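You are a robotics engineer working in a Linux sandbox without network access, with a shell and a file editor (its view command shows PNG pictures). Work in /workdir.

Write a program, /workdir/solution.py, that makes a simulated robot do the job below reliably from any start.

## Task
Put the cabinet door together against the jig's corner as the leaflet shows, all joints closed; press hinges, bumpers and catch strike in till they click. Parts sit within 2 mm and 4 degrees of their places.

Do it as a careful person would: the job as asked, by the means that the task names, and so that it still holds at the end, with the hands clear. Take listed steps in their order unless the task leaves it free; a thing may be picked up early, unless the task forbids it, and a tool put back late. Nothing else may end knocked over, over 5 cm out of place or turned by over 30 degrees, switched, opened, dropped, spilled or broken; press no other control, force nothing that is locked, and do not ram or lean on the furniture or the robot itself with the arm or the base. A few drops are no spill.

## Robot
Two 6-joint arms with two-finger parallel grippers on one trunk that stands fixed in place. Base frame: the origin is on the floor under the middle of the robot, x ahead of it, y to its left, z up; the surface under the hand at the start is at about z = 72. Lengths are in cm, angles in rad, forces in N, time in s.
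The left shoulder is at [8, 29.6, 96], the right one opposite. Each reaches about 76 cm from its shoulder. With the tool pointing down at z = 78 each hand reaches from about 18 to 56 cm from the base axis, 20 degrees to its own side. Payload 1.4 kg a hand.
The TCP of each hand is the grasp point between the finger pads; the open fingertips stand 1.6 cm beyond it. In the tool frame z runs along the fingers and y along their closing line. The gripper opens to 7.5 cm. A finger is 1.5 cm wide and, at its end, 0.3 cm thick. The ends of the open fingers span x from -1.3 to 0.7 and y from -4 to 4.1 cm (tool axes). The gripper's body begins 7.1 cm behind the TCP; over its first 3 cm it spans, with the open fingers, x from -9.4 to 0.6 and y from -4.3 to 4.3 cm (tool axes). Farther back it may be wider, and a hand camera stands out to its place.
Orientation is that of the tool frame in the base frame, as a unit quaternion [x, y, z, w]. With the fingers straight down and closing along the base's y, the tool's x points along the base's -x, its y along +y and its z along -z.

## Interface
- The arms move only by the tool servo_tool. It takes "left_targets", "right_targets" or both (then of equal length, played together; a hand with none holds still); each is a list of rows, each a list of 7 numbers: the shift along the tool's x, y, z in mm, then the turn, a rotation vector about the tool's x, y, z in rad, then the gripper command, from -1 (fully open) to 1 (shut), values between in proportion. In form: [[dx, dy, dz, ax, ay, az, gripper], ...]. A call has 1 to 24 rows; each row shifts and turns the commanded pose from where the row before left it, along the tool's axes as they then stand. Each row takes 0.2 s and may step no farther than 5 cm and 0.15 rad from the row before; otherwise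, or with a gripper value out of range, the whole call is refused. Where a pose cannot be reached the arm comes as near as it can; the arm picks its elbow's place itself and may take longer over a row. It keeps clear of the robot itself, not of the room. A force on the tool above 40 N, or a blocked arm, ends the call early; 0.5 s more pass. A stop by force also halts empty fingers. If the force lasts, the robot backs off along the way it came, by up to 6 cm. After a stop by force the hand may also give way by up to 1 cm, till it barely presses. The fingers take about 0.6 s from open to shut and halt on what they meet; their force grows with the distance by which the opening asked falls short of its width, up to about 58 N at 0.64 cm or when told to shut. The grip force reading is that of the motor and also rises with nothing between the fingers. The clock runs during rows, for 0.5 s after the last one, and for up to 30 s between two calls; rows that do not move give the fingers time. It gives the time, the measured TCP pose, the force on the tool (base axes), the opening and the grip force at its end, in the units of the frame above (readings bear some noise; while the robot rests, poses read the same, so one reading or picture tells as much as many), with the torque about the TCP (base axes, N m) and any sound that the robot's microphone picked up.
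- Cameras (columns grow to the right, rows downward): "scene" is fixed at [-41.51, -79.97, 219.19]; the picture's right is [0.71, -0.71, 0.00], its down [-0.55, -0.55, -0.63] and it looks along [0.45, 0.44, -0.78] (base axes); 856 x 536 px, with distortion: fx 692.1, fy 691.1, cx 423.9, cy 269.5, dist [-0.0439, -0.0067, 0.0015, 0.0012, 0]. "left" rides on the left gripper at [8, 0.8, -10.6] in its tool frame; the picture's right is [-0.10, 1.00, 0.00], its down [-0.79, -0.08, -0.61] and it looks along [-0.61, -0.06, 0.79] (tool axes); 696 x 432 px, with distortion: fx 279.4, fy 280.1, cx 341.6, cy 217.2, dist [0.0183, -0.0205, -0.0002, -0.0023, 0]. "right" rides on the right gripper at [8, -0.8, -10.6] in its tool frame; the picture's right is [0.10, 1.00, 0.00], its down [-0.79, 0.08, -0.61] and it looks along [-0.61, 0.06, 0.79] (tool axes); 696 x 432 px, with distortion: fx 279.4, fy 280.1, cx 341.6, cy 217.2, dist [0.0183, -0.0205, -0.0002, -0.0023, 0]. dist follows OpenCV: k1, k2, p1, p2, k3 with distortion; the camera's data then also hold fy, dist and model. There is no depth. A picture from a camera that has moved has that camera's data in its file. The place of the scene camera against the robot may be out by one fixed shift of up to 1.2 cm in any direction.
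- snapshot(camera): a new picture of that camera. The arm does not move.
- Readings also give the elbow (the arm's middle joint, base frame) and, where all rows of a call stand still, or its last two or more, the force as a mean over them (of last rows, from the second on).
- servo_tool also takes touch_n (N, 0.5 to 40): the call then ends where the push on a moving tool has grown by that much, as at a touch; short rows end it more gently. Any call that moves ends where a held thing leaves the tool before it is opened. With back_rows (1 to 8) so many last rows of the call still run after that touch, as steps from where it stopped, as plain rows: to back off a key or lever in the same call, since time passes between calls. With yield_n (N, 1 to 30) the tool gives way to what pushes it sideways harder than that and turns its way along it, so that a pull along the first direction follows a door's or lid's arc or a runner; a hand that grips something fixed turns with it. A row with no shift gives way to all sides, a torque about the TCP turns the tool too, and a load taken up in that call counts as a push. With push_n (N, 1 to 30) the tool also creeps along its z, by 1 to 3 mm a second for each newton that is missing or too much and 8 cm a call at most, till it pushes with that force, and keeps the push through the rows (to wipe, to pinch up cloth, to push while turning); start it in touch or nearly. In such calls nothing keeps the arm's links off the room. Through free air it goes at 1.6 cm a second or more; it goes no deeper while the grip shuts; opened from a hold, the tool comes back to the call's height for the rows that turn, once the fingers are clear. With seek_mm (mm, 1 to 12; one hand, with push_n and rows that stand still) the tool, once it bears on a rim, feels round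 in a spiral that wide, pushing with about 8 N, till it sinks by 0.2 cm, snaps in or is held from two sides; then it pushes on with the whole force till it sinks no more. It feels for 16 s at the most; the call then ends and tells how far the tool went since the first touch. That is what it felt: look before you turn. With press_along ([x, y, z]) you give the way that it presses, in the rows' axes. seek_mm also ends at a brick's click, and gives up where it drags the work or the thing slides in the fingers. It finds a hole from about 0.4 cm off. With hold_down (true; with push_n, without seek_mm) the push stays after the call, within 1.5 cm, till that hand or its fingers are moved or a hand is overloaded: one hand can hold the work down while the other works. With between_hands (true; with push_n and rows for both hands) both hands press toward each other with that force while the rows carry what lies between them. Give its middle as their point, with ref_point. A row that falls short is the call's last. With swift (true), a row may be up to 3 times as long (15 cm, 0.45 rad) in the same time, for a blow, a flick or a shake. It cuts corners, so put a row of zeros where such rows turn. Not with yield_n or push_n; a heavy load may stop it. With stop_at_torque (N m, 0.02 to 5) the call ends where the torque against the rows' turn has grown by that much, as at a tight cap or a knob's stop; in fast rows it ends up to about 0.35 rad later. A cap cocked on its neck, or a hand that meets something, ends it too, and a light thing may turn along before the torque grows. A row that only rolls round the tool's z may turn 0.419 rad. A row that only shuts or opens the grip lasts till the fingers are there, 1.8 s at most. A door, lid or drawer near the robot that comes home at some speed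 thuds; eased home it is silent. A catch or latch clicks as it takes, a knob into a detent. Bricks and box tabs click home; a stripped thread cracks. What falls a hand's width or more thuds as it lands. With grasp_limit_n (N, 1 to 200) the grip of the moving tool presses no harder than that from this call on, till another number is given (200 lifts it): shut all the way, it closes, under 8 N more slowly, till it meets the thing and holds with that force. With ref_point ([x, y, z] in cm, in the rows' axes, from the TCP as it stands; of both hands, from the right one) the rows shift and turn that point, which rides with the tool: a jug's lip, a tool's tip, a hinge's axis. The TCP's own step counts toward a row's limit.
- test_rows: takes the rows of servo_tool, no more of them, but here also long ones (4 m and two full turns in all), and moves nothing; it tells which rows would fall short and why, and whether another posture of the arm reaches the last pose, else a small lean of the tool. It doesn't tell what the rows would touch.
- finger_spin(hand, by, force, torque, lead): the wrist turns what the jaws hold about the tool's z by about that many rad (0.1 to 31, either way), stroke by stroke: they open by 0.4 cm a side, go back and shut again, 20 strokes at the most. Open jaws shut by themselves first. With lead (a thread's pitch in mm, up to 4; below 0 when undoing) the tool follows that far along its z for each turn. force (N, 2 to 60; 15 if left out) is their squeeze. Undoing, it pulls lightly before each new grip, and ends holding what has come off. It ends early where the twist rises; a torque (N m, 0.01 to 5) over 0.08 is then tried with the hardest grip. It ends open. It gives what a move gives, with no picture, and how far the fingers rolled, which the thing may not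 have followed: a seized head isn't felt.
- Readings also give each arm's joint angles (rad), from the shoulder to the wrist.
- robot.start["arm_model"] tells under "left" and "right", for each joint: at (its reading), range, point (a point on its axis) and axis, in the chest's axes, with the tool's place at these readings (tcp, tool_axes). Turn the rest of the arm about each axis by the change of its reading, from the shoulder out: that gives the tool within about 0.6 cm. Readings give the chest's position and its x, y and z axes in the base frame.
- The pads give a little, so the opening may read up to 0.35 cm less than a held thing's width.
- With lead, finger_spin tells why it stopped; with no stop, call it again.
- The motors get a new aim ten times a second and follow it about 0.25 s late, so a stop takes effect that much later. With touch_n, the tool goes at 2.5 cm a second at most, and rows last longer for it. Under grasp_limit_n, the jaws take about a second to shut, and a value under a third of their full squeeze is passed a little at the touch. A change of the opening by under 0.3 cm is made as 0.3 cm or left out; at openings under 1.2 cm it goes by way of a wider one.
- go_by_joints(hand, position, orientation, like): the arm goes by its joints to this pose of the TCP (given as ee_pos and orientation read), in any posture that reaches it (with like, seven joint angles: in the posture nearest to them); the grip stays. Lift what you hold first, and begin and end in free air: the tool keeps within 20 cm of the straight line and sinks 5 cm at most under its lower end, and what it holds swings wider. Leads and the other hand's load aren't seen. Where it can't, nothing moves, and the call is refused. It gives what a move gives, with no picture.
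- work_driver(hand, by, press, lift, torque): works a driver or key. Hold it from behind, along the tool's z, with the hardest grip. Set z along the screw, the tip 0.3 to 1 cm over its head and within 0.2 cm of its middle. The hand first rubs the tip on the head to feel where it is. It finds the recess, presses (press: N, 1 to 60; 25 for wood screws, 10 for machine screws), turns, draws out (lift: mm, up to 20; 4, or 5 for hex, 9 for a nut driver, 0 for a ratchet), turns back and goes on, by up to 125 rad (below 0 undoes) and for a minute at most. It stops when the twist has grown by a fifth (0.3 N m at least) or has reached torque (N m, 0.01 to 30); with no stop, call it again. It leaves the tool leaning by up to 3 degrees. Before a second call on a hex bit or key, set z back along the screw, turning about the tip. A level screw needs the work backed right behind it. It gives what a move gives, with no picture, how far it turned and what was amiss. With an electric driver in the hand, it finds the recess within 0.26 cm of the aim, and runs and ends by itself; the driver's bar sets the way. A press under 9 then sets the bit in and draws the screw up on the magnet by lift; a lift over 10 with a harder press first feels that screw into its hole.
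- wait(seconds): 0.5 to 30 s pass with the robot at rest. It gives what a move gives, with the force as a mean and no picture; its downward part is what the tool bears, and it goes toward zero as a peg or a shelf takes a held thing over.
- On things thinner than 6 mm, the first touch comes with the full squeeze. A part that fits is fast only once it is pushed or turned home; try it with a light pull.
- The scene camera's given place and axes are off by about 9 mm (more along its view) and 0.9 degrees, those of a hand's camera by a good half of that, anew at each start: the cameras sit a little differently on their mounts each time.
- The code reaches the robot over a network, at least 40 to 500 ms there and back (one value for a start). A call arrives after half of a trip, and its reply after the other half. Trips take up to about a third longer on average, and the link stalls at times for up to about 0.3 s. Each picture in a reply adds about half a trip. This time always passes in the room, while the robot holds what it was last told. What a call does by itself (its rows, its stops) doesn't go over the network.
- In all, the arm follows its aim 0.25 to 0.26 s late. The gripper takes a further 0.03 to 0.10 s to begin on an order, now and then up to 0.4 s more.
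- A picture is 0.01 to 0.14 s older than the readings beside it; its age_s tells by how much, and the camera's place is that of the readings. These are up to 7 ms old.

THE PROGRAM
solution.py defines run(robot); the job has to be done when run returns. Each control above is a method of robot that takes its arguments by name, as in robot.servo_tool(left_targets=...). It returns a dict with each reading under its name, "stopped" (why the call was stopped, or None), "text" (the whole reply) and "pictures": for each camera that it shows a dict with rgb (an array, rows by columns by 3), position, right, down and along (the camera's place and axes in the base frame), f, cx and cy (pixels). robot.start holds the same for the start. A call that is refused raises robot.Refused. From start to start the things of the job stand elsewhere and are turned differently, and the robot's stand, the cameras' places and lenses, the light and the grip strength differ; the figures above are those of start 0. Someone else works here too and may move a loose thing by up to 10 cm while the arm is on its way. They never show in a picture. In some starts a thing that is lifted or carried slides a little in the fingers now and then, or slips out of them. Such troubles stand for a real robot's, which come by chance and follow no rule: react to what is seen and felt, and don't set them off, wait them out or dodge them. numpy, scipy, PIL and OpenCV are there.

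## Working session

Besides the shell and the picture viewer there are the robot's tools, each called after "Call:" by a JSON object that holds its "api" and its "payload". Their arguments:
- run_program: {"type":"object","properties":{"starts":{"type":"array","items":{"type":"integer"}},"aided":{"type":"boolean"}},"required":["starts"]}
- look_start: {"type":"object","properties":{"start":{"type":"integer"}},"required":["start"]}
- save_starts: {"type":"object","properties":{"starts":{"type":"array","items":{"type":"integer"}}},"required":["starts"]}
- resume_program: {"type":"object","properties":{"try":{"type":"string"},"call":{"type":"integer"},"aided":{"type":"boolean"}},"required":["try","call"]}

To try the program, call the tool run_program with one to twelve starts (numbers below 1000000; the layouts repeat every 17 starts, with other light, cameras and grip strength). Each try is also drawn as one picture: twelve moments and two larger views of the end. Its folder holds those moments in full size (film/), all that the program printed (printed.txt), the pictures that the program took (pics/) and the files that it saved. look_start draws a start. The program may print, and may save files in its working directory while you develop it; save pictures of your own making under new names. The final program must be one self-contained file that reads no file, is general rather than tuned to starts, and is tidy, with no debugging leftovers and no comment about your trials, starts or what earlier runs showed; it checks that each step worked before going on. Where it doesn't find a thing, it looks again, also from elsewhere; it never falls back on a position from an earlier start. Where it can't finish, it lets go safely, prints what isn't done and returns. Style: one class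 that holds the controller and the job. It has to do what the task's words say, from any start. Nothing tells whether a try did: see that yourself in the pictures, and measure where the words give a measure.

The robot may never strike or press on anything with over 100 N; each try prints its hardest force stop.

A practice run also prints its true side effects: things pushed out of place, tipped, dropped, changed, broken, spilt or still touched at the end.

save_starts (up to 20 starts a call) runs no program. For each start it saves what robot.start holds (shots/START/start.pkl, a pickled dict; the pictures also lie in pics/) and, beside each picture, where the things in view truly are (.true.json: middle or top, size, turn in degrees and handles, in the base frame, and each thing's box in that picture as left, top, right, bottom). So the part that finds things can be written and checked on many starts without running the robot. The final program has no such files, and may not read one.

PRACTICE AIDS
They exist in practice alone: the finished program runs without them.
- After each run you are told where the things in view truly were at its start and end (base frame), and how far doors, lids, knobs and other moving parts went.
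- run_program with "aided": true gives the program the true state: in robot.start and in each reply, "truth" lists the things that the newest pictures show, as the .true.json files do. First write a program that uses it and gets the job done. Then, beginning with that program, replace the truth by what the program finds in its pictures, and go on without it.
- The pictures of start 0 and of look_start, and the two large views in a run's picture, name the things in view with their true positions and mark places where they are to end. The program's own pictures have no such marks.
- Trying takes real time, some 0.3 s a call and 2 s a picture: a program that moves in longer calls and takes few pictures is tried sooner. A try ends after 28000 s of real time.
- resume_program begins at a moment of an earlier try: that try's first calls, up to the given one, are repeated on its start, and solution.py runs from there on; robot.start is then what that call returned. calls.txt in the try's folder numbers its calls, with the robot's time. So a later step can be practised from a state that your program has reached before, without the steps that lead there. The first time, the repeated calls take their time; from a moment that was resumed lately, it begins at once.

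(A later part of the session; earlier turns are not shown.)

```bash
cd /workdir; cat dev/src/30_find* dev/src/40_plan*
```

```text
# ---------------------------------------------------------------- finding parts

CELL, MAP_LOW, MAP_HIGH = 0.125, np.array([-40, -90]), np.array([30, 50])


def under(relief, points):
    """What a map of the bench holds under these points."""
    cells = np.clip(np.round((points[..., :2] - MAP_LOW) / CELL).astype(int), 0, np.array(relief.shape[:2]) - 1)
    return relief[cells[..., 0], cells[..., 1]]


def overhead(views, colour, points):
    """The likeness to a material at these points, as a mean over the views; the nearer ones count more."""
    total, weights = np.zeros((2, *points.shape[:-1]), np.float32)
    for view in views:
        spots, seen = project(view, points)
        weight = 1 / ((points[seen] - np.float32(view.pose[:3, 3])) ** 2).sum(1)
        total[seen] += weight * likeness(sample(view.tones, spots[seen]), colour)
        weights[seen] += weight
    return total / (weights + 1e-5)


def footprint(image, low, cell, pieces, value=1):
    """Fills in the plan of convex pieces on a map that begins at low."""
    for piece in pieces:
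        outline = cv2.convexHull(np.round((piece[:, 1::-1] - low[::-1]) / cell * 16).astype(np.int32))
        cv2.fillConvexPoly(image, outline, value, shift=4)
    return image


def placed(kind, frame):
    return [apply(frame, piece) for piece in kind.pieces]


def standing_out(likely, plan):
    """For each place of the plan on the map, how much likelier its inside is than a band round it."""
    band = cv2.dilate(plan, np.ones((3, 3)), iterations=4) - plan
    return cv2.matchTemplate(likely, plan / plan.sum() - band / band.sum(), cv2.TM_CCORR)


def lying(kind, count):
    """The ways that a part can lie with its middle over the origin, at so many headings."""
    frames = []
    for rest in kind.rests:
        upright_and_round = len(kind.turns) > 2 and abs(rest[2, 2]) > 0.9
        centred = pose(-apply(rest, [kind.middle])[0] * (X + Y)) @ rest
        frames += list(turned(Z, np.linspace(0, 360, 1 if upright_and_round else count, False)) @ centred)
    return np.array(frames)


def proposals(kind, views, low, high, ground, count):
    """Rough poses on the ground, the best first, at which the kind's plan stands out from its surroundings."""
    radius = length(kind.points - kind.middle).max()
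    cell = np.clip(radius / 25, 0.15, 0.3)
    size = int(radius / cell) + 8
    points = plane(low - size * cell, high + size * cell, cell, 0)
    points[..., 2] = under(ground, points)
    height = 2 * kind.half[2] if kind.rims is not None else min(np.ptp(kind.points[:, 0]) / 2, 1.3)
    likely = overhead(views, kind.colour, points + np.float32(height * Z))
    likely[points[..., 2] > 3.5] = 0
    points = points[size:-size, size:-size]
    frames = lying(kind, int(8 * radius) + 4)
    best, which = np.full(points.shape[:2], -1.0), np.zeros(points.shape[:2], int)
    for index, frame in enumerate(frames):
        pieces = placed(kind, frame)[:1 if kind.rims is not None else None]
        plan = footprint(np.zeros((2 * size + 1,) * 2, np.float32), np.full(2, -size * cell), cell, pieces)
        score = standing_out(likely, plan)
        which[score > best] = index
        best = np.maximum(best, score)
    found = []
    for _ in range(count):
        at = np.unravel_index(best.argmax(), best.shape)
        found.append(pose(points[at]) @ frames[which[at]])
        best[length(points - points[at]) < max(2, np.ptp(kind.points[:, :2], axis=0).min())] = -1
    return found


def best_views(views, kind, frame, count=4):
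    """The views that show the most of a part, and the largest."""
    def worth(view):
        return project(view, apply(frame, kind.points))[1].mean() ** 2 / length(view.pose[:3, 3] - frame[:3, 3])

    return sorted(views, key=worth, reverse=True)[:count]


def in_front(piece):
    """The part of a convex piece, given in a camera's frame, that lies before the camera."""
    near, far = piece[piece[:, 2] <= 2, None], piece[piece[:, 2] > 2]
    return np.concatenate([far, *near + (far - near) * (2 - near[..., 2:]) / (far - near)[..., 2:]])


def masked(view, pieces):
    """The view with these convex pieces left out of what it shows clearly."""
    back = inv(view.pose)
    local = [in_front(piece) for piece in (apply(back, piece) for piece in pieces) if piece[:, 2].max() > 2]
    return SimpleNamespace(**{**vars(view), "clear": paint(view.clear.copy(), view, local, 0, margin=2)})


def zoomed(view, spot, cell, size):
    """The part of a view round a spot, so many pixels either way, at about so many cm a pixel."""
    scale = length(view.pose[:3, 3] - spot) / view.lens[0, 0] / cell
    corner = size - scale * pixels(view, apply(inv(view.pose), [spot]))[0]
    warp = np.array([[scale, 0, corner[0]], [0, scale, corner[1]], [0, 0, 1]])
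    tones, clear = (cv2.warpAffine(image, warp[:2], (2 * size + 1,) * 2) for image in (view.tones, view.clear))
    return SimpleNamespace(pose=view.pose, lens=warp @ view.lens, distortion=view.distortion, tones=tones, clear=clear)


def overlaps(kind, frames, shifts, views):
    """For each pose and each shift of it, from 0 to 1: how nearly the outline covers a patch of its material and no more."""
    spot = apply(frames[0], [kind.middle])[0]
    cell = max(0.09, length(kind.points - kind.middle).max() / 22)
    size, spare = 40, int(1.5 * length(shifts).max() / cell) + 2
    total, weights = np.zeros((2, len(frames), len(shifts)))
    for view in views:
        patch = zoomed(view, spot, cell, size + spare)
        clear = patch.clear.astype(np.float32)
        likely = likeness(patch.tones, kind.colour) * clear
        at = pixels(patch, apply(inv(view.pose), spot + shifts)) - size
        for i, frame in enumerate(frames):
            inside = paint(np.zeros_like(clear), patch, placed(kind, inv(view.pose) @ frame), 1)[spare:-spare, spare:-spare]
            band = cv2.dilate(inside, np.ones((3, 3)), iterations=5) - inside
            hit, stray, seen = (cv2.matchTemplate(image, part, cv2.TM_CCORR) / (inside.sum() + 1)
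                                for image, part in ((likely, inside), (likely, band), (clear, inside)))
            ratio = hit / (stray + 0.8 * seen + 0.2)
            total[i] += sample(seen * (ratio + cv2.dilate(ratio, np.ones((3, 3)))) / 2, at)
            weights[i] += sample(seen, at)
    return np.maximum(total, 0) / np.maximum(weights, 0.5)


def likely_poses(kind, views, guess, reach):
    """The few poses near a guess in which a piece of hardware best matches the pictures, however it lies."""
    middle = apply(guess, [kind.middle])[0]
    spot = np.r_[middle[:2], apply(guess, kind.points)[:, 2].min()]
    frames, steps = pose(spot) @ lying(kind, 30 if kind is HINGE else 16), np.linspace(-reach, reach, 25)
    shifts = grid(steps, steps, [0])
    scores = overlaps(kind, frames, shifts, best_views(views, kind, guess, 3))
    return [pose(shifts[scores[i].argmax()]) @ frames[i] for i in np.argsort(-scores.max(1))[:4]]


def marks_seen(kind, frame, views):
    """From 0 to 1, how much darker the board's holes and groove look than the wood beside them."""
    spots, steps, normals = np.moveaxis(kind.marks, 1, 0)
    darker = [0.15]
    for view in views:
        facing = (unit(apply(inv(frame), [view.pose[:3, 3]]) - spots) * normals).sum(1) > 0.35
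        pixel, seen = project(view, apply(frame, [spots, spots + steps, spots - steps]))
        dark, *beside = sample(view.tones, pixel)[..., 0] + 1.0
        darker += list((1 - dark / np.mean(beside, 0))[facing & seen.all(0)])
    return np.mean(np.clip(darker, 0, 0.4)) / 0.4


def find_jig(views):
    """The jig's pose in the frame of the views, by its dark plate."""
    best, middle = (-1, None), pose([13.25, 15.25, 0])
    for level in (71.8, 72.6, 73.4):
        points = plane([5, -45], [80, 60], 0.3, level)
        likely = np.pad(overhead(views, PLATE, points), 80)
        for frame in turned(Z, np.arange(-30, 31, 2)) @ middle:
            plan, low = np.zeros((161, 161), np.float32), np.full(2, -24)
            footprint(plan, low, 0.3, [apply(frame, box((-26.5, 0), (-30.5, 0), (0, 0)))])
            score = standing_out(likely, footprint(plan, low, 0.3, apply(frame, STRIPS), 0))
            if score.max() > best[0]:
                best = score.max(), pose(points.reshape(-1, 3)[score.argmax()]) @ frame
    return best_fit(JIG, pose(grid(*[[-0.4, 0.4]] * 3)) @ best[1], views, loose(1, 0.6, 0, 2), 0.8)


def find_wall(views):
    """The x at which the bench ends."""
    points = plane([5, -62], [40, 30], 0.25, BENCH)
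    return points[(np.percentile(overhead(views, TABLE, points), 85, axis=1) > 0.5).sum(), 0, 0]


def wall_pieces(wall):
    return [grid([wall], [y, y + 10], [BENCH, 10, 30]) for y in range(-120, 70, 10)]


def clutter(views, things, wall):
    """A height map of whatever dark or metal stands on the bench: what no two pictures see past."""
    points = plane(MAP_LOW, MAP_HIGH, 2 * CELL, BENCH)
    inside = (points[..., 0] > -28) & (points[..., 0] < wall - 0.8) & (points[..., 1] < 30)
    white = [piece for thing in things if thing.kind.colour == WHITE for piece in placed(thing.kind, thing.pose)]
    verdicts = []
    for view in views:
        solid = np.maximum(likeness(view.tones, METAL), likeness(view.tones, RUBBER)) > 0.4
        verdicts.append(np.where(solid, masked(view, white + wall_pieces(wall)).clear, 2 * view.clear))
    heights = np.full(inside.shape, BENCH, np.float32)
    for level in np.arange(0.2, 12, 0.5):
        column = np.float32(points[inside] * [1, 1, 0] + level * Z)
        votes = np.array([sample(verdict, project(view, column)[0], cv2.INTER_NEAREST) * project(view, column)[1]
                          for view, verdict in zip(views, verdicts)])
        solid, free = (votes == 1).sum(0), (votes == 2).sum(0)
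        inside[inside] = (solid >= 2) & (free < np.maximum(2, solid / 3))
        heights[inside] = level + 0.5
    # Low specks, and blobs that lie mostly on known things, are screws, glare or those things themselves.
    known = footprint(np.zeros(inside.shape, np.uint8), MAP_LOW, 2 * CELL,
                      [piece for thing in things for piece in placed(thing.kind, thing.pose)])
    blobs, count = ndimage.label(ndimage.binary_dilation(heights > BENCH, iterations=2))
    labels = np.arange(count + 1)
    false = (ndimage.mean(cv2.dilate(known, np.ones((13, 13))), blobs, labels) > 0.5) | (ndimage.maximum(heights, blobs, labels) < 2)
    heights[false[blobs] | ndimage.binary_dilation(known, iterations=3)] = BENCH
    # What is tall near the wall leans on it, as the leaflets do.
    heights[np.logical_or.accumulate((heights > 12) & (points[..., 0] > wall - 17))] = 30
    heights[points[..., 0] > wall] = 60
    return heights.repeat(2, 0).repeat(2, 1)


def tilted(frame):
    return frame[2, 2] < np.cos(0.04)


def resting(kind, frame, ground):
    """The pose in which a level board, let down from above this pose, comes to lie on what a height map shows."""
    spots = grid(*(np.linspace(0.2 - half, half - 0.2, int(5 * half)) for half in kind.half[:2]), [1])
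    slope_x, slope_y, level = optimize.linprog(Z, -spots, -under(ground, apply(frame, spots)), bounds=(None, None)).x
    return pose((level + kind.half[2] - frame[2, 3]) * Z) @ frame @ pose(turn=np.arctan([slope_y, -slope_x, 0]))


def freedom_of(kind, frame):
    """How a part's pose may differ from the way that it was taken to lie."""
    if kind.rims is None:
        return loose(0.6, 0.3, 5, 10) if kind is HINGE else loose(0.5, 0.1, 0, 15)
    return loose(0.6, 0.4, 8, 3) if kind is PLANK or tilted(frame) else loose(0.6, 0, 0, 4)


def viewing_distance(kind):
    return 18 + length(kind.points).max() / 2


def fitted(kind, guess, views, plain, freedom, reach):
    """The pose fitted from a guess, its score (about 1 for the real thing, below 0.5 for none) and the share of its edges seen.

    The plain views are the same ones without what looks like the part's material but is something else.
    """
    count = 3 if kind.rims is None else 6
    frame, share = fit_edges(kind, guess, best_views(views, kind, guess, count), freedom, reach)
    if kind.rims is not None:
        return frame, share, share
    cover = overlaps(kind, [frame], np.zeros((1, 3)), best_views(plain, kind, guess, count)).item()
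    return frame, 1.45 * share ** 0.3 * cover ** 1.5, share


def judged(kind, guess, views, plain):
    """As fitted, but it also counts whether a board's marks are there and whether hardware lies as it mostly does."""
    frame, score, _ = fitted(kind, guess, views, plain, freedom_of(kind, guess), 0.5 if kind.rims is None else 0.8)
    if kind.rims is not None and len(kind.marks):
        score *= 0.55 + 0.55 * marks_seen(kind, frame, best_views(views, kind, frame, 6))
    elif kind in (BUMPER, STRIKE) and abs(frame[2, 2] - kind.rests[0, 2, 2]) > 0.5:
        score *= 0.86
    return frame, score * (1.15 if kind is BUMPER else 1)


def exposed(thing, relief):
    """The thing's kind without those rims that lie against or under something else, and those pieces that are in a hole."""
    kind = SimpleNamespace(**vars(thing.kind))
    if kind.rims is not None:
        points = apply(thing.pose, kind.rims[:, 0])
        kind.rims = kind.rims[points[:, 2] > under(relief, points)[:, 2] + 0.1]
    elif thing.home:
        kind.pieces = [piece for piece in kind.pieces if piece[:, 2].max() > 0]
    return kind
# ---------------------------------------------------------------- room to move

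RADII = np.array([0, 0.125, 0.25, 0.5, 1, 2], np.float32)
ATTITUDES = aimed(0, 0, 0, *grid(np.arange(-180, 180, 15), np.arange(-45, 61, 15), np.arange(-45, 46, 15)).T)


def raise_map(heights, thing):
    """Raises a height map to the thing's upper faces."""
    for piece, faces in zip(placed(thing.kind, thing.pose), thing.kind.faces):
        first, last = (np.clip((ends[:2] - MAP_LOW) / CELL + 1, 0, heights.shape).astype(int)
                       for ends in (piece.min(0) - CELL, piece.max(0)))
        patch = heights[first[0]:last[0], first[1]:last[1]]
        faces = faces @ inv(thing.pose)
        slopes = np.where(faces[:, 2] < 0, np.minimum(faces[:, 2], -1e-3), np.maximum(faces[:, 2], 1e-3))
        places = MAP_LOW + CELL * grid(*map(np.arange, first, last))
        levels = -(places @ faces[:, :2].T + faces[:, 3] - 0.02) / slopes
        top, bottom = levels[:, slopes > 0].min(1), levels[:, slopes < 0].max(1)
        np.maximum(patch, np.where(top >= bottom, top - 0.02, BENCH).reshape(patch.shape), out=patch, casting="unsafe")


def grown(heights):
    """The height map with everything on it made wider by each of RADII."""
    discs = [cv2.getStructuringElement(cv2.MORPH_ELLIPSE, (2 * round(radius / CELL) + 1,) * 2) for radius in RADII]
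    return np.stack([cv2.dilate(heights, disc) for disc in discs], -1)


def gaps(relief, points):
    """How far points are from what the map shows. Height counts double, as it is the better known."""
    return np.minimum(RADII, 2 * (points[..., 2:].astype(np.float32) - under(relief, points))).max(-1)


def gripper_points(opening):
    """Points on the gripper, its camera and its wrist, and how many times more room than the fingertips each wants."""
    levels = [1.6, 1.25, 0.9, 0.3, -0.4, -1, -1.6, -2.4, -3.5, -4.7, -6]
    sections = np.column_stack([np.interp(levels, FINGER[::-1, 0], column[::-1]) for column in FINGER.T])
    points = np.concatenate([
        *finger_points(opening, sections, np.linspace(0, 1, 4)),
        grid(np.linspace(-10.7, 0.6, 5), np.linspace(-4.3, 4.3, 5), [-7.1]), grid([-10.7, -5, 0.6], [-4.6, 0, 4.6], [-10.1]),
        grid([6.5, 10.2], [-2.6, 0, 2.6], [-13.5, -8.9]), grid([3.5, 11.6], [-2.6, 0, 2.6], [-11]),
        lathe([(4.5, -14), (4.5, -19)], WRIST[0], sides=8)])
    return points, np.interp(points[:, 2], [-7, 0], [4, 1])


def room(arm, relief, tools, opening, load=None, least_slack=0.04, in_flight=False):
    """The room round the gripper at these poses, by its tightest point; below zero if the arm cannot get there.

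    A hand in flight strays from its path, so its fingers and its load then want as much room as the rest of it.
    """
    points, wants = gripper_points(opening)
    if in_flight:
        points, wants = points if load is None else np.concatenate([points, load]), 4
    flat, points = tools.reshape(-1, 4, 4).astype(np.float32), points.astype(np.float32)
    result, reached = np.full(len(flat), -1.0), np.flatnonzero(flat[:, 2, 2] < 0.5)
    reached = reached[(gaps(relief, apply(flat[reached], points[::23])) > -2).all(1)]
    joints = joints_for(arm, flat[reached])
    reached, joints = reached[slack(joints) > least_slack], joints[slack(joints) > least_slack]
    for first in range(0, len(reached), 500):
        batch = slice(first, first + 500)
        frames, spots = forward(arm.hand, joints[batch]), apply(flat[reached[batch]], points) - np.float32(0.5 * in_flight * Z)
        body = off_body(apply(frames[:, -1], points[::2])).min(1)
        forearm = gaps(relief, (base_of(arm) @ frames[:, 3])[:, None, :3, 3] + 4 * np.r_[np.eye(3), -np.eye(3)]).min(1)
        result[reached[batch]] = np.min([(gaps(relief, spots) / wants).min(1), body / 2, forearm / 4], 0)
    return np.maximum(result, -1).reshape(tools.shape[:-2])


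def strain(arm, tools):
    """A cost for postures near the joints' limits, across the trunk or at full stretch."""
    joints = joints_for(arm, tools)
    stretch = np.interp(joints[..., 2], [0.3, 0.7, 0.9], [24, 1.5, 0])
    return 0.1 / np.maximum(slack(joints), 0.01) + 5 * np.maximum(joints[..., 0] - 0.8, 0) + stretch


def awkwardness(arm, relief, tools, opening, hover=2.5):
    """The cost of working at these poses, coming straight down to them; infinite where that cannot be done."""
    clear = room(arm, relief, tools, opening)
    costs, fine = np.full(clear.shape, np.inf), clear > 0.1
    reached = slack(joints_for(arm, pose(hover * Z) @ tools[fine])) > 0.03
    costs[fine] = np.where(reached, 0.5 / clear[fine] + strain(arm, tools[fine]), np.inf)
    return costs


def route(arm, relief, goal, load):
    """The lowest way through free air to the goal, as poses to go to in turn."""
    ends = np.array([arm.tool, goal])
    least_slack = min(0.04, slack(joints_for(arm, ends)).min() - 0.02)

    def distance(start, end):
        return length(twist_between(start, end) * np.repeat([1, 12], 3))

    def shortfall(stops):
        path = np.concatenate([between(arm, *leg, np.linspace(0, 1, int(distance(*leg)) + 2)) for leg in zip(stops, stops[1:])])
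        wanted = np.minimum(0.45, 0.2 * distance(ends[:, None], path).min(0) - 0.3)
        return (np.maximum(wanted - room(arm, relief, path, arm.opening, load, least_slack, in_flight=True), 0) ** 2).sum()

    to_shoulder = (base_of(arm) @ forward(arm.hand, arm.joints)[0] - ends)[:, :3, 3] * (X + Y)
    to_ease = to_shoulder - 36 * unit(to_shoulder)
    ways = [[arm.tool, goal]]
    for back, up in sorted(grid([0, 3, 7, 12, 20], [0, 2, 4, 7, 11, 16, 22]).tolist(), key=sum)[1:]:
        rises = np.maximum(ends[:, 2, 3].min() + up - ends[:, 2, 3], 0)
        ways.append([arm.tool, *pose(to_ease * back / 20 + np.outer(rises, Z)) @ ends, goal])
    costs = list(itertools.takewhile(bool, map(shortfall, ways)))
    return ways[len(costs) if len(costs) < len(ways) else np.argmin(costs + np.linspace(0, 0.01, len(ways)))]


# ---------------------------------------------------------------- grasps

def lowest(tools, opening=0):
    """How far the fingers reach down from the TCP."""
    return (finger_points(opening).reshape(-1, 3) @ np.swapaxes(tools[..., :3, :3], -1, -2))[..., 2].min(-1)


def board_grasps(kind, pitches):
    """Tool poses in a board's frame with the fingers on its long sides, what each costs, and the width between them."""
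    depths, spans = ([0.7], [0, 1.5, 3, 8.4]) if kind is PLANK else ([0.62, 1.4], np.array([0, 0.15, 0.3]) * kind.half.max())
    flip, pitch, depth, shift = grid([0, 180], pitches, depths, np.unique([spans, np.negative(spans)])).T
    tools = aimed(0, 0, 0, flip, pitch)
    tools[:, 0, 3] = shift - apply(tools, [[-0.15, 0, 1.3]])[:, 0, 0]
    tools[:, 2, 3] = kind.half[2] - depth - lowest(tools)
    costs = np.abs(shift) / 3 + (pitch / 30) ** 2 / depth + 1 / depth
    return turned(Z, 0 if kind is RAIL else 90) @ tools, costs, 2 * kind.half[:2].min()


def arm_grasps(pitches):
    """The same for the sides of a hinge's arm."""
    flip, pitch, height, depth = grid([0, 180], pitches, [3.2, 4.4, 5.4], [0.6, 1.1]).T
    tools = pose(0.6 * X + np.outer(height, Z)) @ aimed(0, 0, 0, flip, pitch) @ pose(np.outer(depth - 1.6, Z) + 0.2 * X)
    return tools, np.abs(height - 4.2) / 2 + 1 / depth, 1.7


def under_pads(tools, points):
    """How far inside the fingers' outline these points lie, seen along the closing line."""
    x, _, z = np.moveaxis(apply(inv(tools), points), -1, 0)
    return np.min([1.6 - z, FINGER_FRONT - x, x - np.interp(z, FINGER[::-1, 0], FINGER[::-1, 1])], 0)


def end_on(middle, headings, depths, shifts):
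    """Tool poses that close along a part's axis. They come from these headings, to these depths past the axis."""
    heading, flip, depth, shift = grid(headings, [0, 180], depths, shifts).T
    return (pose(middle * Z) @ turned(Z, heading) @ turned(Y, -90) @ turned(Z, 90 + flip)
            @ pose(np.outer(depth - 1.6, Z) + np.outer(shift + 0.2, X)))


def cup_grasps(headings):
    """Grasps across the rim of a hinge's cup and the pin next to it, clear of the foot of the arm."""
    tools = end_on(-0.55, headings, np.arange(-0.9, 0.7, 0.25), np.arange(-2.25, 2.3, 0.25))
    rim_cover = under_pads(tools, lathe([(1.45, 0)], sides=48)).max(1)
    pin_cover = under_pads(tools, [[-0.95, -2.35, 0], [-0.95, 2.35, 0]]).max(1)
    foot = -under_pads(tools, grid([0.27, 0.6, 0.95], [-0.64, 0, 0.64], [0])).max(1)
    margin = np.minimum(foot, np.maximum(rim_cover, pin_cover + 0.15) + 0.5 * np.clip(np.minimum(rim_cover, pin_cover), -0.2, 0.3))
    return tools[margin > 0.35], 2 / margin[margin > 0.35], 1.25


def head_grasps(kind, pitches):
    """The same for the round head of a bumper or the strike; the more of its side the pads cover, the better."""
    radius, height = kind.pieces[0][16, ::2]
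    flip, pitch, depth, shift = grid([0, 180], pitches, [0.15, 0.3, 0.5], [-0.25, 0, 0.25]).T
    tools = pose(height / 2 * Z) @ aimed(0, 0, 0, flip, pitch) @ pose(np.outer(depth - 1.6, Z) + np.outer(shift + 0.16, X))
    cover = np.clip(0.5 + under_pads(tools, np.linspace(0, height, 9)[:, None] * Z) / 0.5, 0, 1).mean(1)
    return tools[cover > 0.55], 8 * (1 - cover[cover > 0.55]), 2 * radius


def grasps_of(kind, spacing):
    """All grasps for a kind of thing, at pitches so many degrees apart, with their costs and widths."""
    pitches = np.arange(-180, 180, spacing)
    if kind.rims is not None:
        families = [board_grasps(kind, pitches[np.abs(pitches - 5) < 52])]
    elif kind is HINGE:
        families = [arm_grasps(pitches[np.abs(pitches) < 166]), cup_grasps(pitches[np.abs(pitches) < 53])]
    else:
        families = [head_grasps(kind, pitches)]
    if kind is BUMPER:
        families.append((end_on(0.1, [0], [0.2], [-0.25, 0, 0.25]), np.tile([6, 4, 6], 2), 2))
    return [np.concatenate(part) for part in zip(*((tools, costs, np.full(len(tools), width)) for tools, costs, width in families))]


def outline(kind):
    """Points all round a thing, close enough together to check its room by."""
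    if kind.rims is None:
        return kind.points[::3]
    counts = np.ceil(kind.half[:2] * 1.5).astype(int) + 1
    bottom = grid(*(np.linspace(-half, half, count) for half, count in zip(kind.half, counts)), [-kind.half[2]])
    return np.concatenate([kind.points, bottom[(np.abs(bottom[:, :2]) > kind.half[:2] - 0.01).any(1)]])


def levelled(thing):
    """The pose that a thing is taken by, and how much lower the fingers then go.

    A plank that leans is taken more nearly level than it lies, with the lower finger just on the bench.
    """
    if thing.kind is not PLANK or abs(thing.pose[2, 0]) < 0.1:
        return thing.pose, 0
    tilt = np.arcsin(thing.pose[2, 0])
    frame = thing.pose @ pose(turn=(tilt - np.clip(tilt, -0.15, 0.15)) * Y)
    rise = max(apply(thing.pose, PLANK.points)[:, 2].min(), BENCH) + 0.35 - apply(frame, PLANK.points)[:, 2].min()
    return pose(rise * Z) @ frame, 0.2
```

```bash
cd /workdir; cat dev/src/50_class*
```

```text
# ---------------------------------------------------------------- the job

# Where the left hand looks from at first (x, y, z, yaw, pitch, lean); the right one does the same 50 cm to the right.
SURVEY = np.array([[30, 50, 86, 15, -8, 0], [45, 50, 87, 0, 25, 0], [40, 44, 86, -50, 10, 0], [30, 36, 92, -10, -20, 25],
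                   [45, 28, 90, 0, 15, 0], [42, 20, 86, 40, 35, 0], [46, 12, 88, -15, 20, -20], [32, 12, 87, -65, -10, 0],
                   [28, 22, 88, 0, -22, 0], [36, 30, 88, 65, -5, 0], [40, 38, 86, -15, 42, -15]])
SWEEP = np.array([[-15, 20, 0], [8, 20, 0], [-13, -14, 0], [8, -38, 0], [10, -54, 0], [-2, -56, 0], [-15, -54, 0]])
RAY = unit(np.array([-8, 0, 11.6]))  # in the tool's axes, the line of sight to the fingertips
SIGHT = np.array([-0.33, 0, 0.944])  # in the tool's axes, the line of sight that passes just under the fingertips
BENCH_LOW, BENCH_HIGH = np.array([-28, -67]), np.array([20, 31])


class DoorJob:
    def __init__(self, robot):
        self.robot, self.clicks, self.step = robot, 0, None
        self.troubles = RuntimeError, ValueError, cv2.error, robot.Refused
        self.arms = self.left, self.right = [SimpleNamespace(
            hand=hand, state=np.r_[JOINT_ERRORS.ravel(), np.zeros(12)], mount=drawn_mount(hand), bench=None, joints=None,
            drift=np.zeros(6), lead=np.zeros(6), trim=np.zeros(6), force=np.zeros(3), point=FINGERTIP, asked=FULL_OPENING,
            held=None, grasp=None, origin=None, parked=False)
            for hand in HANDS]
        self.read(robot.start)
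        for arm in self.arms:
            arm.command = arm.reading
        self.things, self.anchors, self.wall = [], [], None
        self.clutter = np.full(np.round((MAP_HIGH - MAP_LOW) / CELL).astype(int), BENCH, np.float32)

    # ------------------------------------------------------------ controller

    def read(self, reply):
        """Takes in a reply. The joints' readings are coarser than the tool's, so they are worked out from that."""
        for arm in self.arms:
            hand = arm.hand
            reading = pose(reply[f"{hand}_ee_pos"], Rotation.from_quat(reply[f"{hand}_orientation"]).as_rotvec())
            by_joints = forward(hand, np.delete(reply[f"{hand}_joint angles"], 2))[-1]
            arm.reading = nudged(reading, twist_between(reading, by_joints) * np.repeat([0, 0.5], 3))
            joints = inverse(hand, arm.reading)
            if arm.joints is not None:
                arm.drift = np.clip(arm.drift + (joints - arm.joints) / 0.004, -1, 1)
            arm.joints, arm.terms = joints, error_terms(arm, joints, arm.force)
            arm.tool = true_frames(hand, arm.state, joints, arm.terms)[-1]
            arm.opening = reply[f"{hand}_opening"]
            if arm.held:
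                arm.held.pose = arm.tool @ inv(arm.grasp)
        self.reply = reply
        heard = reply.get("text", "").partition("heard:")[2].partition("\n")[0]
        self.clicks += ("snap" in heard or "click" in heard) - ("pop" in heard)

    def play(self, *moves, **options):
        """Plays paths of commanded poses, given as (arm, path); true if nothing stopped them."""
        rows = {}
        for arm, path in moves:
            steps = inv(np.concatenate([[arm.command], path[:-1]])) @ path
            grip = np.full(len(path), 1 - 2 * arm.asked / FULL_OPENING)
            rows[f"{arm.hand}_targets"] = np.column_stack([10 * steps[:, :3, 3], rotvec(steps), grip]).tolist()
        for first in range(0, len(path), 24):
            self.read(self.robot.servo_tool(**{key: part[first:first + 24] for key, part in rows.items()}, **options))
            stopped = (self.reply["stopped"] or any(words in self.reply["text"] for words in ("out of reach", "commanded pose"))
                       or any(arm.held and arm.opening < 0.5 for arm, _ in moves))
            if stopped:
                self.note("STOPPED", self.reply["stopped"])
                break
        for arm, path in moves:
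            arm.command = path[-1]
            if stopped:
                self.anchor(arm)
        return not stopped

    def anchor(self, arm):
        """Makes the commanded pose known again after a call that was cut short, by setting it to where the tool is."""
        arm.command, arm.lead, arm.force = arm.reading, np.zeros(6), np.zeros(3)
        try:
            self.read(self.robot.go_by_joints(
                hand=arm.hand, position=arm.reading[:3, 3].tolist(), like=list(self.reply[f"{arm.hand}_joint angles"]),
                orientation=Rotation.from_matrix(arm.reading[:3, :3]).as_quat().tolist()))
        except self.robot.Refused as error:
            self.note("anchor refused", error)
            arm.trim = np.zeros(6)

    def commands(self, arm, path, force):
        """What to command so that the tool truly follows a path and comes to exert a force: the joints are soft."""
        joints, forces = joints_for(arm, path), np.linspace(arm.force, force, len(path))
        joints -= (error_terms(arm, joints, forces)[:, 1:] * arm.state[6:18].reshape(2, 6)).sum(1)
        give = bearing(arm, forward(arm.hand, joints), forces) / STIFFNESS
        for step, target in zip(np.diff(joints, axis=0), joints[1:]):
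            arm.lead = np.clip(arm.lead + 3 * step, -FRICTION, FRICTION)
            target += arm.lead + arm.trim
        arm.force = np.array(force, float)
        return forward(arm.hand, np.clip(joints + give, *LIMITS + [[0.01], [-0.01]])[1:])[:, -1]

    def move(self, *ways, pace=4.0, force=(0, 0, 0), **options):
        """Moves each arm through its true poses, given as (arm, pose, ...), at so many cm a row; true unless stopped."""
        paths = [[arm.tool] for arm, *_ in ways]
        for leg in range(1, len(ways[0])):
            for count in itertools.count(1 + int(length((force - ways[0][0].force) * [1, 1, 0.25]))):
                parts = [between(way[0], path[-1], way[leg], eased(count)) for way, path in zip(ways, paths)]
                steps = np.concatenate([inv(part[:-1]) @ part[1:] for part in parts])
                swings = np.concatenate([np.diff(joints_for(way[0], part)[:, :4], axis=0) for way, part in zip(ways, parts)])
                turn = max(length(rotvec(steps)).max(), np.abs(swings).max())
                if length(steps[:, :3, 3]).max() <= pace and turn <= min(0.12, pace / 15) or count > 70:
                    break
            for path, part in zip(paths, parts):
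                path.extend(part[1:])
        moves = [(way[0], self.commands(way[0], np.array(path), force)) for way, path in zip(ways, paths)]
        moves = [(arm, np.concatenate([path, path[[-1, -1]]])) for arm, path in moves]
        for arm, _ in moves:
            arm.parked = False
        return self.play(*((arm, reachable_steps(arm.command, path)) for arm, path in moves), **options)

    def settle(self, arm, goal, tolerance=0.12):
        """Corrects a free arm till its tool is at the goal; returns how far off it stays."""
        for _ in range(6):
            error = twist_between(arm.tool, goal)
            if length(error * np.repeat([1, 4], 3)) < tolerance or length(error[:3]) > 1.5:
                break
            arm.trim = np.clip(arm.trim + 0.55 * (joints_for(arm, goal) - joints_for(arm, arm.tool)), -0.04, 0.04)
            self.move((arm, goal))
        return length(arm.tool[:3, 3] - goal[:3, 3])

    def set_fingers(self, opening, *arms, **options):
        for arm in arms:
            arm.asked = float(np.clip(opening, 0, FULL_OPENING))
        self.play(*((arm, np.array([arm.command] * 3)) for arm in arms), **options)

    def rest(self, arm):
        for _ in range(4):
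            before = arm.reading
            self.read(self.robot.wait(seconds=0.5))
            if length(before[:3, 3] - arm.reading[:3, 3]) < 0.1:
                break
            self.note("restless", length(before[:3, 3] - arm.reading[:3, 3]))

    def snapshot(self, arm):
        """A view from a hand's camera, once the arm has come to rest."""
        self.rest(arm)
        picture = self.robot.snapshot(camera=arm.hand)["pictures"][arm.hand]
        lens = np.array([[picture["f"], 0, picture["cx"] - 0.5], [0, picture["fy"], picture["cy"] - 0.5], [0, 0, 1]])
        view = SimpleNamespace(hand=arm.hand, rgb=picture["rgb"], lens=lens, distortion=np.array(picture["dist"], float),
                               joints=arm.joints, terms=arm.terms, opening=arm.opening, pose=arm.tool @ arm.mount)
        view.clear = clear_of_gripper(view, arm.mount)
        if arm.bench is not None:
            view.tones = toned(view.rgb, arm.bench)
        return view

    # ------------------------------------------------------------ calibration and survey

    def calibrate_cameras(self):
        """Finds how each camera sits on its hand, by the fingers' outline against the wall."""
        least = dict.fromkeys(HANDS, np.inf)
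        for height, pitch in ((104, 68), (110, 80), (101, 58)):
            self.move((self.left, aimed(40, 40, height, 0, pitch)), (self.right, aimed(40, -25, height, 0, pitch)))
            views = []
            for opening in (FULL_OPENING, 4):
                self.set_fingers(opening, *self.arms)
                views.append([self.snapshot(arm) for arm in self.arms])
            for arm, own in zip(self.arms, zip(*views)):
                twist, misfit = mount_from_fingers(arm.hand, own)
                self.note("fingers", arm.hand, round(misfit, 2))
                if misfit < least[arm.hand]:
                    least[arm.hand], arm.state[18:24], arm.mount = misfit, twist, nudged(drawn_mount(arm.hand), twist)
            if max(least.values()) < 0.6:
                break

    def calibrate_arms(self):
        """Finds each arm's errors and the jig, whose frame is the world from here on."""
        self.set_fingers(0, *self.arms)
        for shift in ([0, 0, 0], [1, -4, 3], [-2, 4, 5]):
            views = []
            for stand in pose(shift) @ np.array([aimed(*row) for row in SURVEY]):
                self.move((self.left, stand), (self.right, pose(-50 * Y) @ stand))
                views.append([self.snapshot(arm) for arm in self.arms])
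                if all(self.locate_jig(arm, list(own)) for arm, own in zip(self.arms, zip(*views))):
                    for arm in self.arms:
                        self.register(arm)
                    return
        raise RuntimeError("the jig isn't seen")

    def locate_jig(self, arm, views):
        """Works out an arm's errors from its views of the bench; true if they then show the jig."""
        arm.views = views
        arm.prior, arm.information = calibration(views, arm.state[18:24], 73)
        for view, camera in zip(views, modelled_cameras(views, arm.prior)[0]):
            view.pose = camera
        side = 25 * HANDS[arm.hand]
        arm.bench = bench_tone(views, plane([25, side - 30], [62, side + 30], 0.7, 72))
        for view in views:
            view.tones = toned(view.rgb, arm.bench)
        jig, share = find_jig(views)
        self.note("jig", arm.hand, round(share, 2), jig[:3, 3])
        arm.prior[24:30] = np.r_[inv(jig)[:3, 3], rotvec(inv(jig))]
        arm.information[24:30, 24:30] = np.diag(np.repeat([1, 0.015], 3) ** -2)
        return share > 0.5

    def register(self, arm, boards=()):
        """Improves an arm's calibration by the edges of the jig and of these boards in its first views."""
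        things = [(JIG, np.eye(4), np.zeros((0, 6)))] + [(thing.kind, thing.pose, freedom_of(thing.kind, thing.pose)) for thing in boards]
        state = registration(arm.views, arm.prior, arm.information, things)
        arm.state, arm.mount = state[:30], nudged(drawn_mount(arm.hand), state[18:24])
        self.read(self.reply)
```

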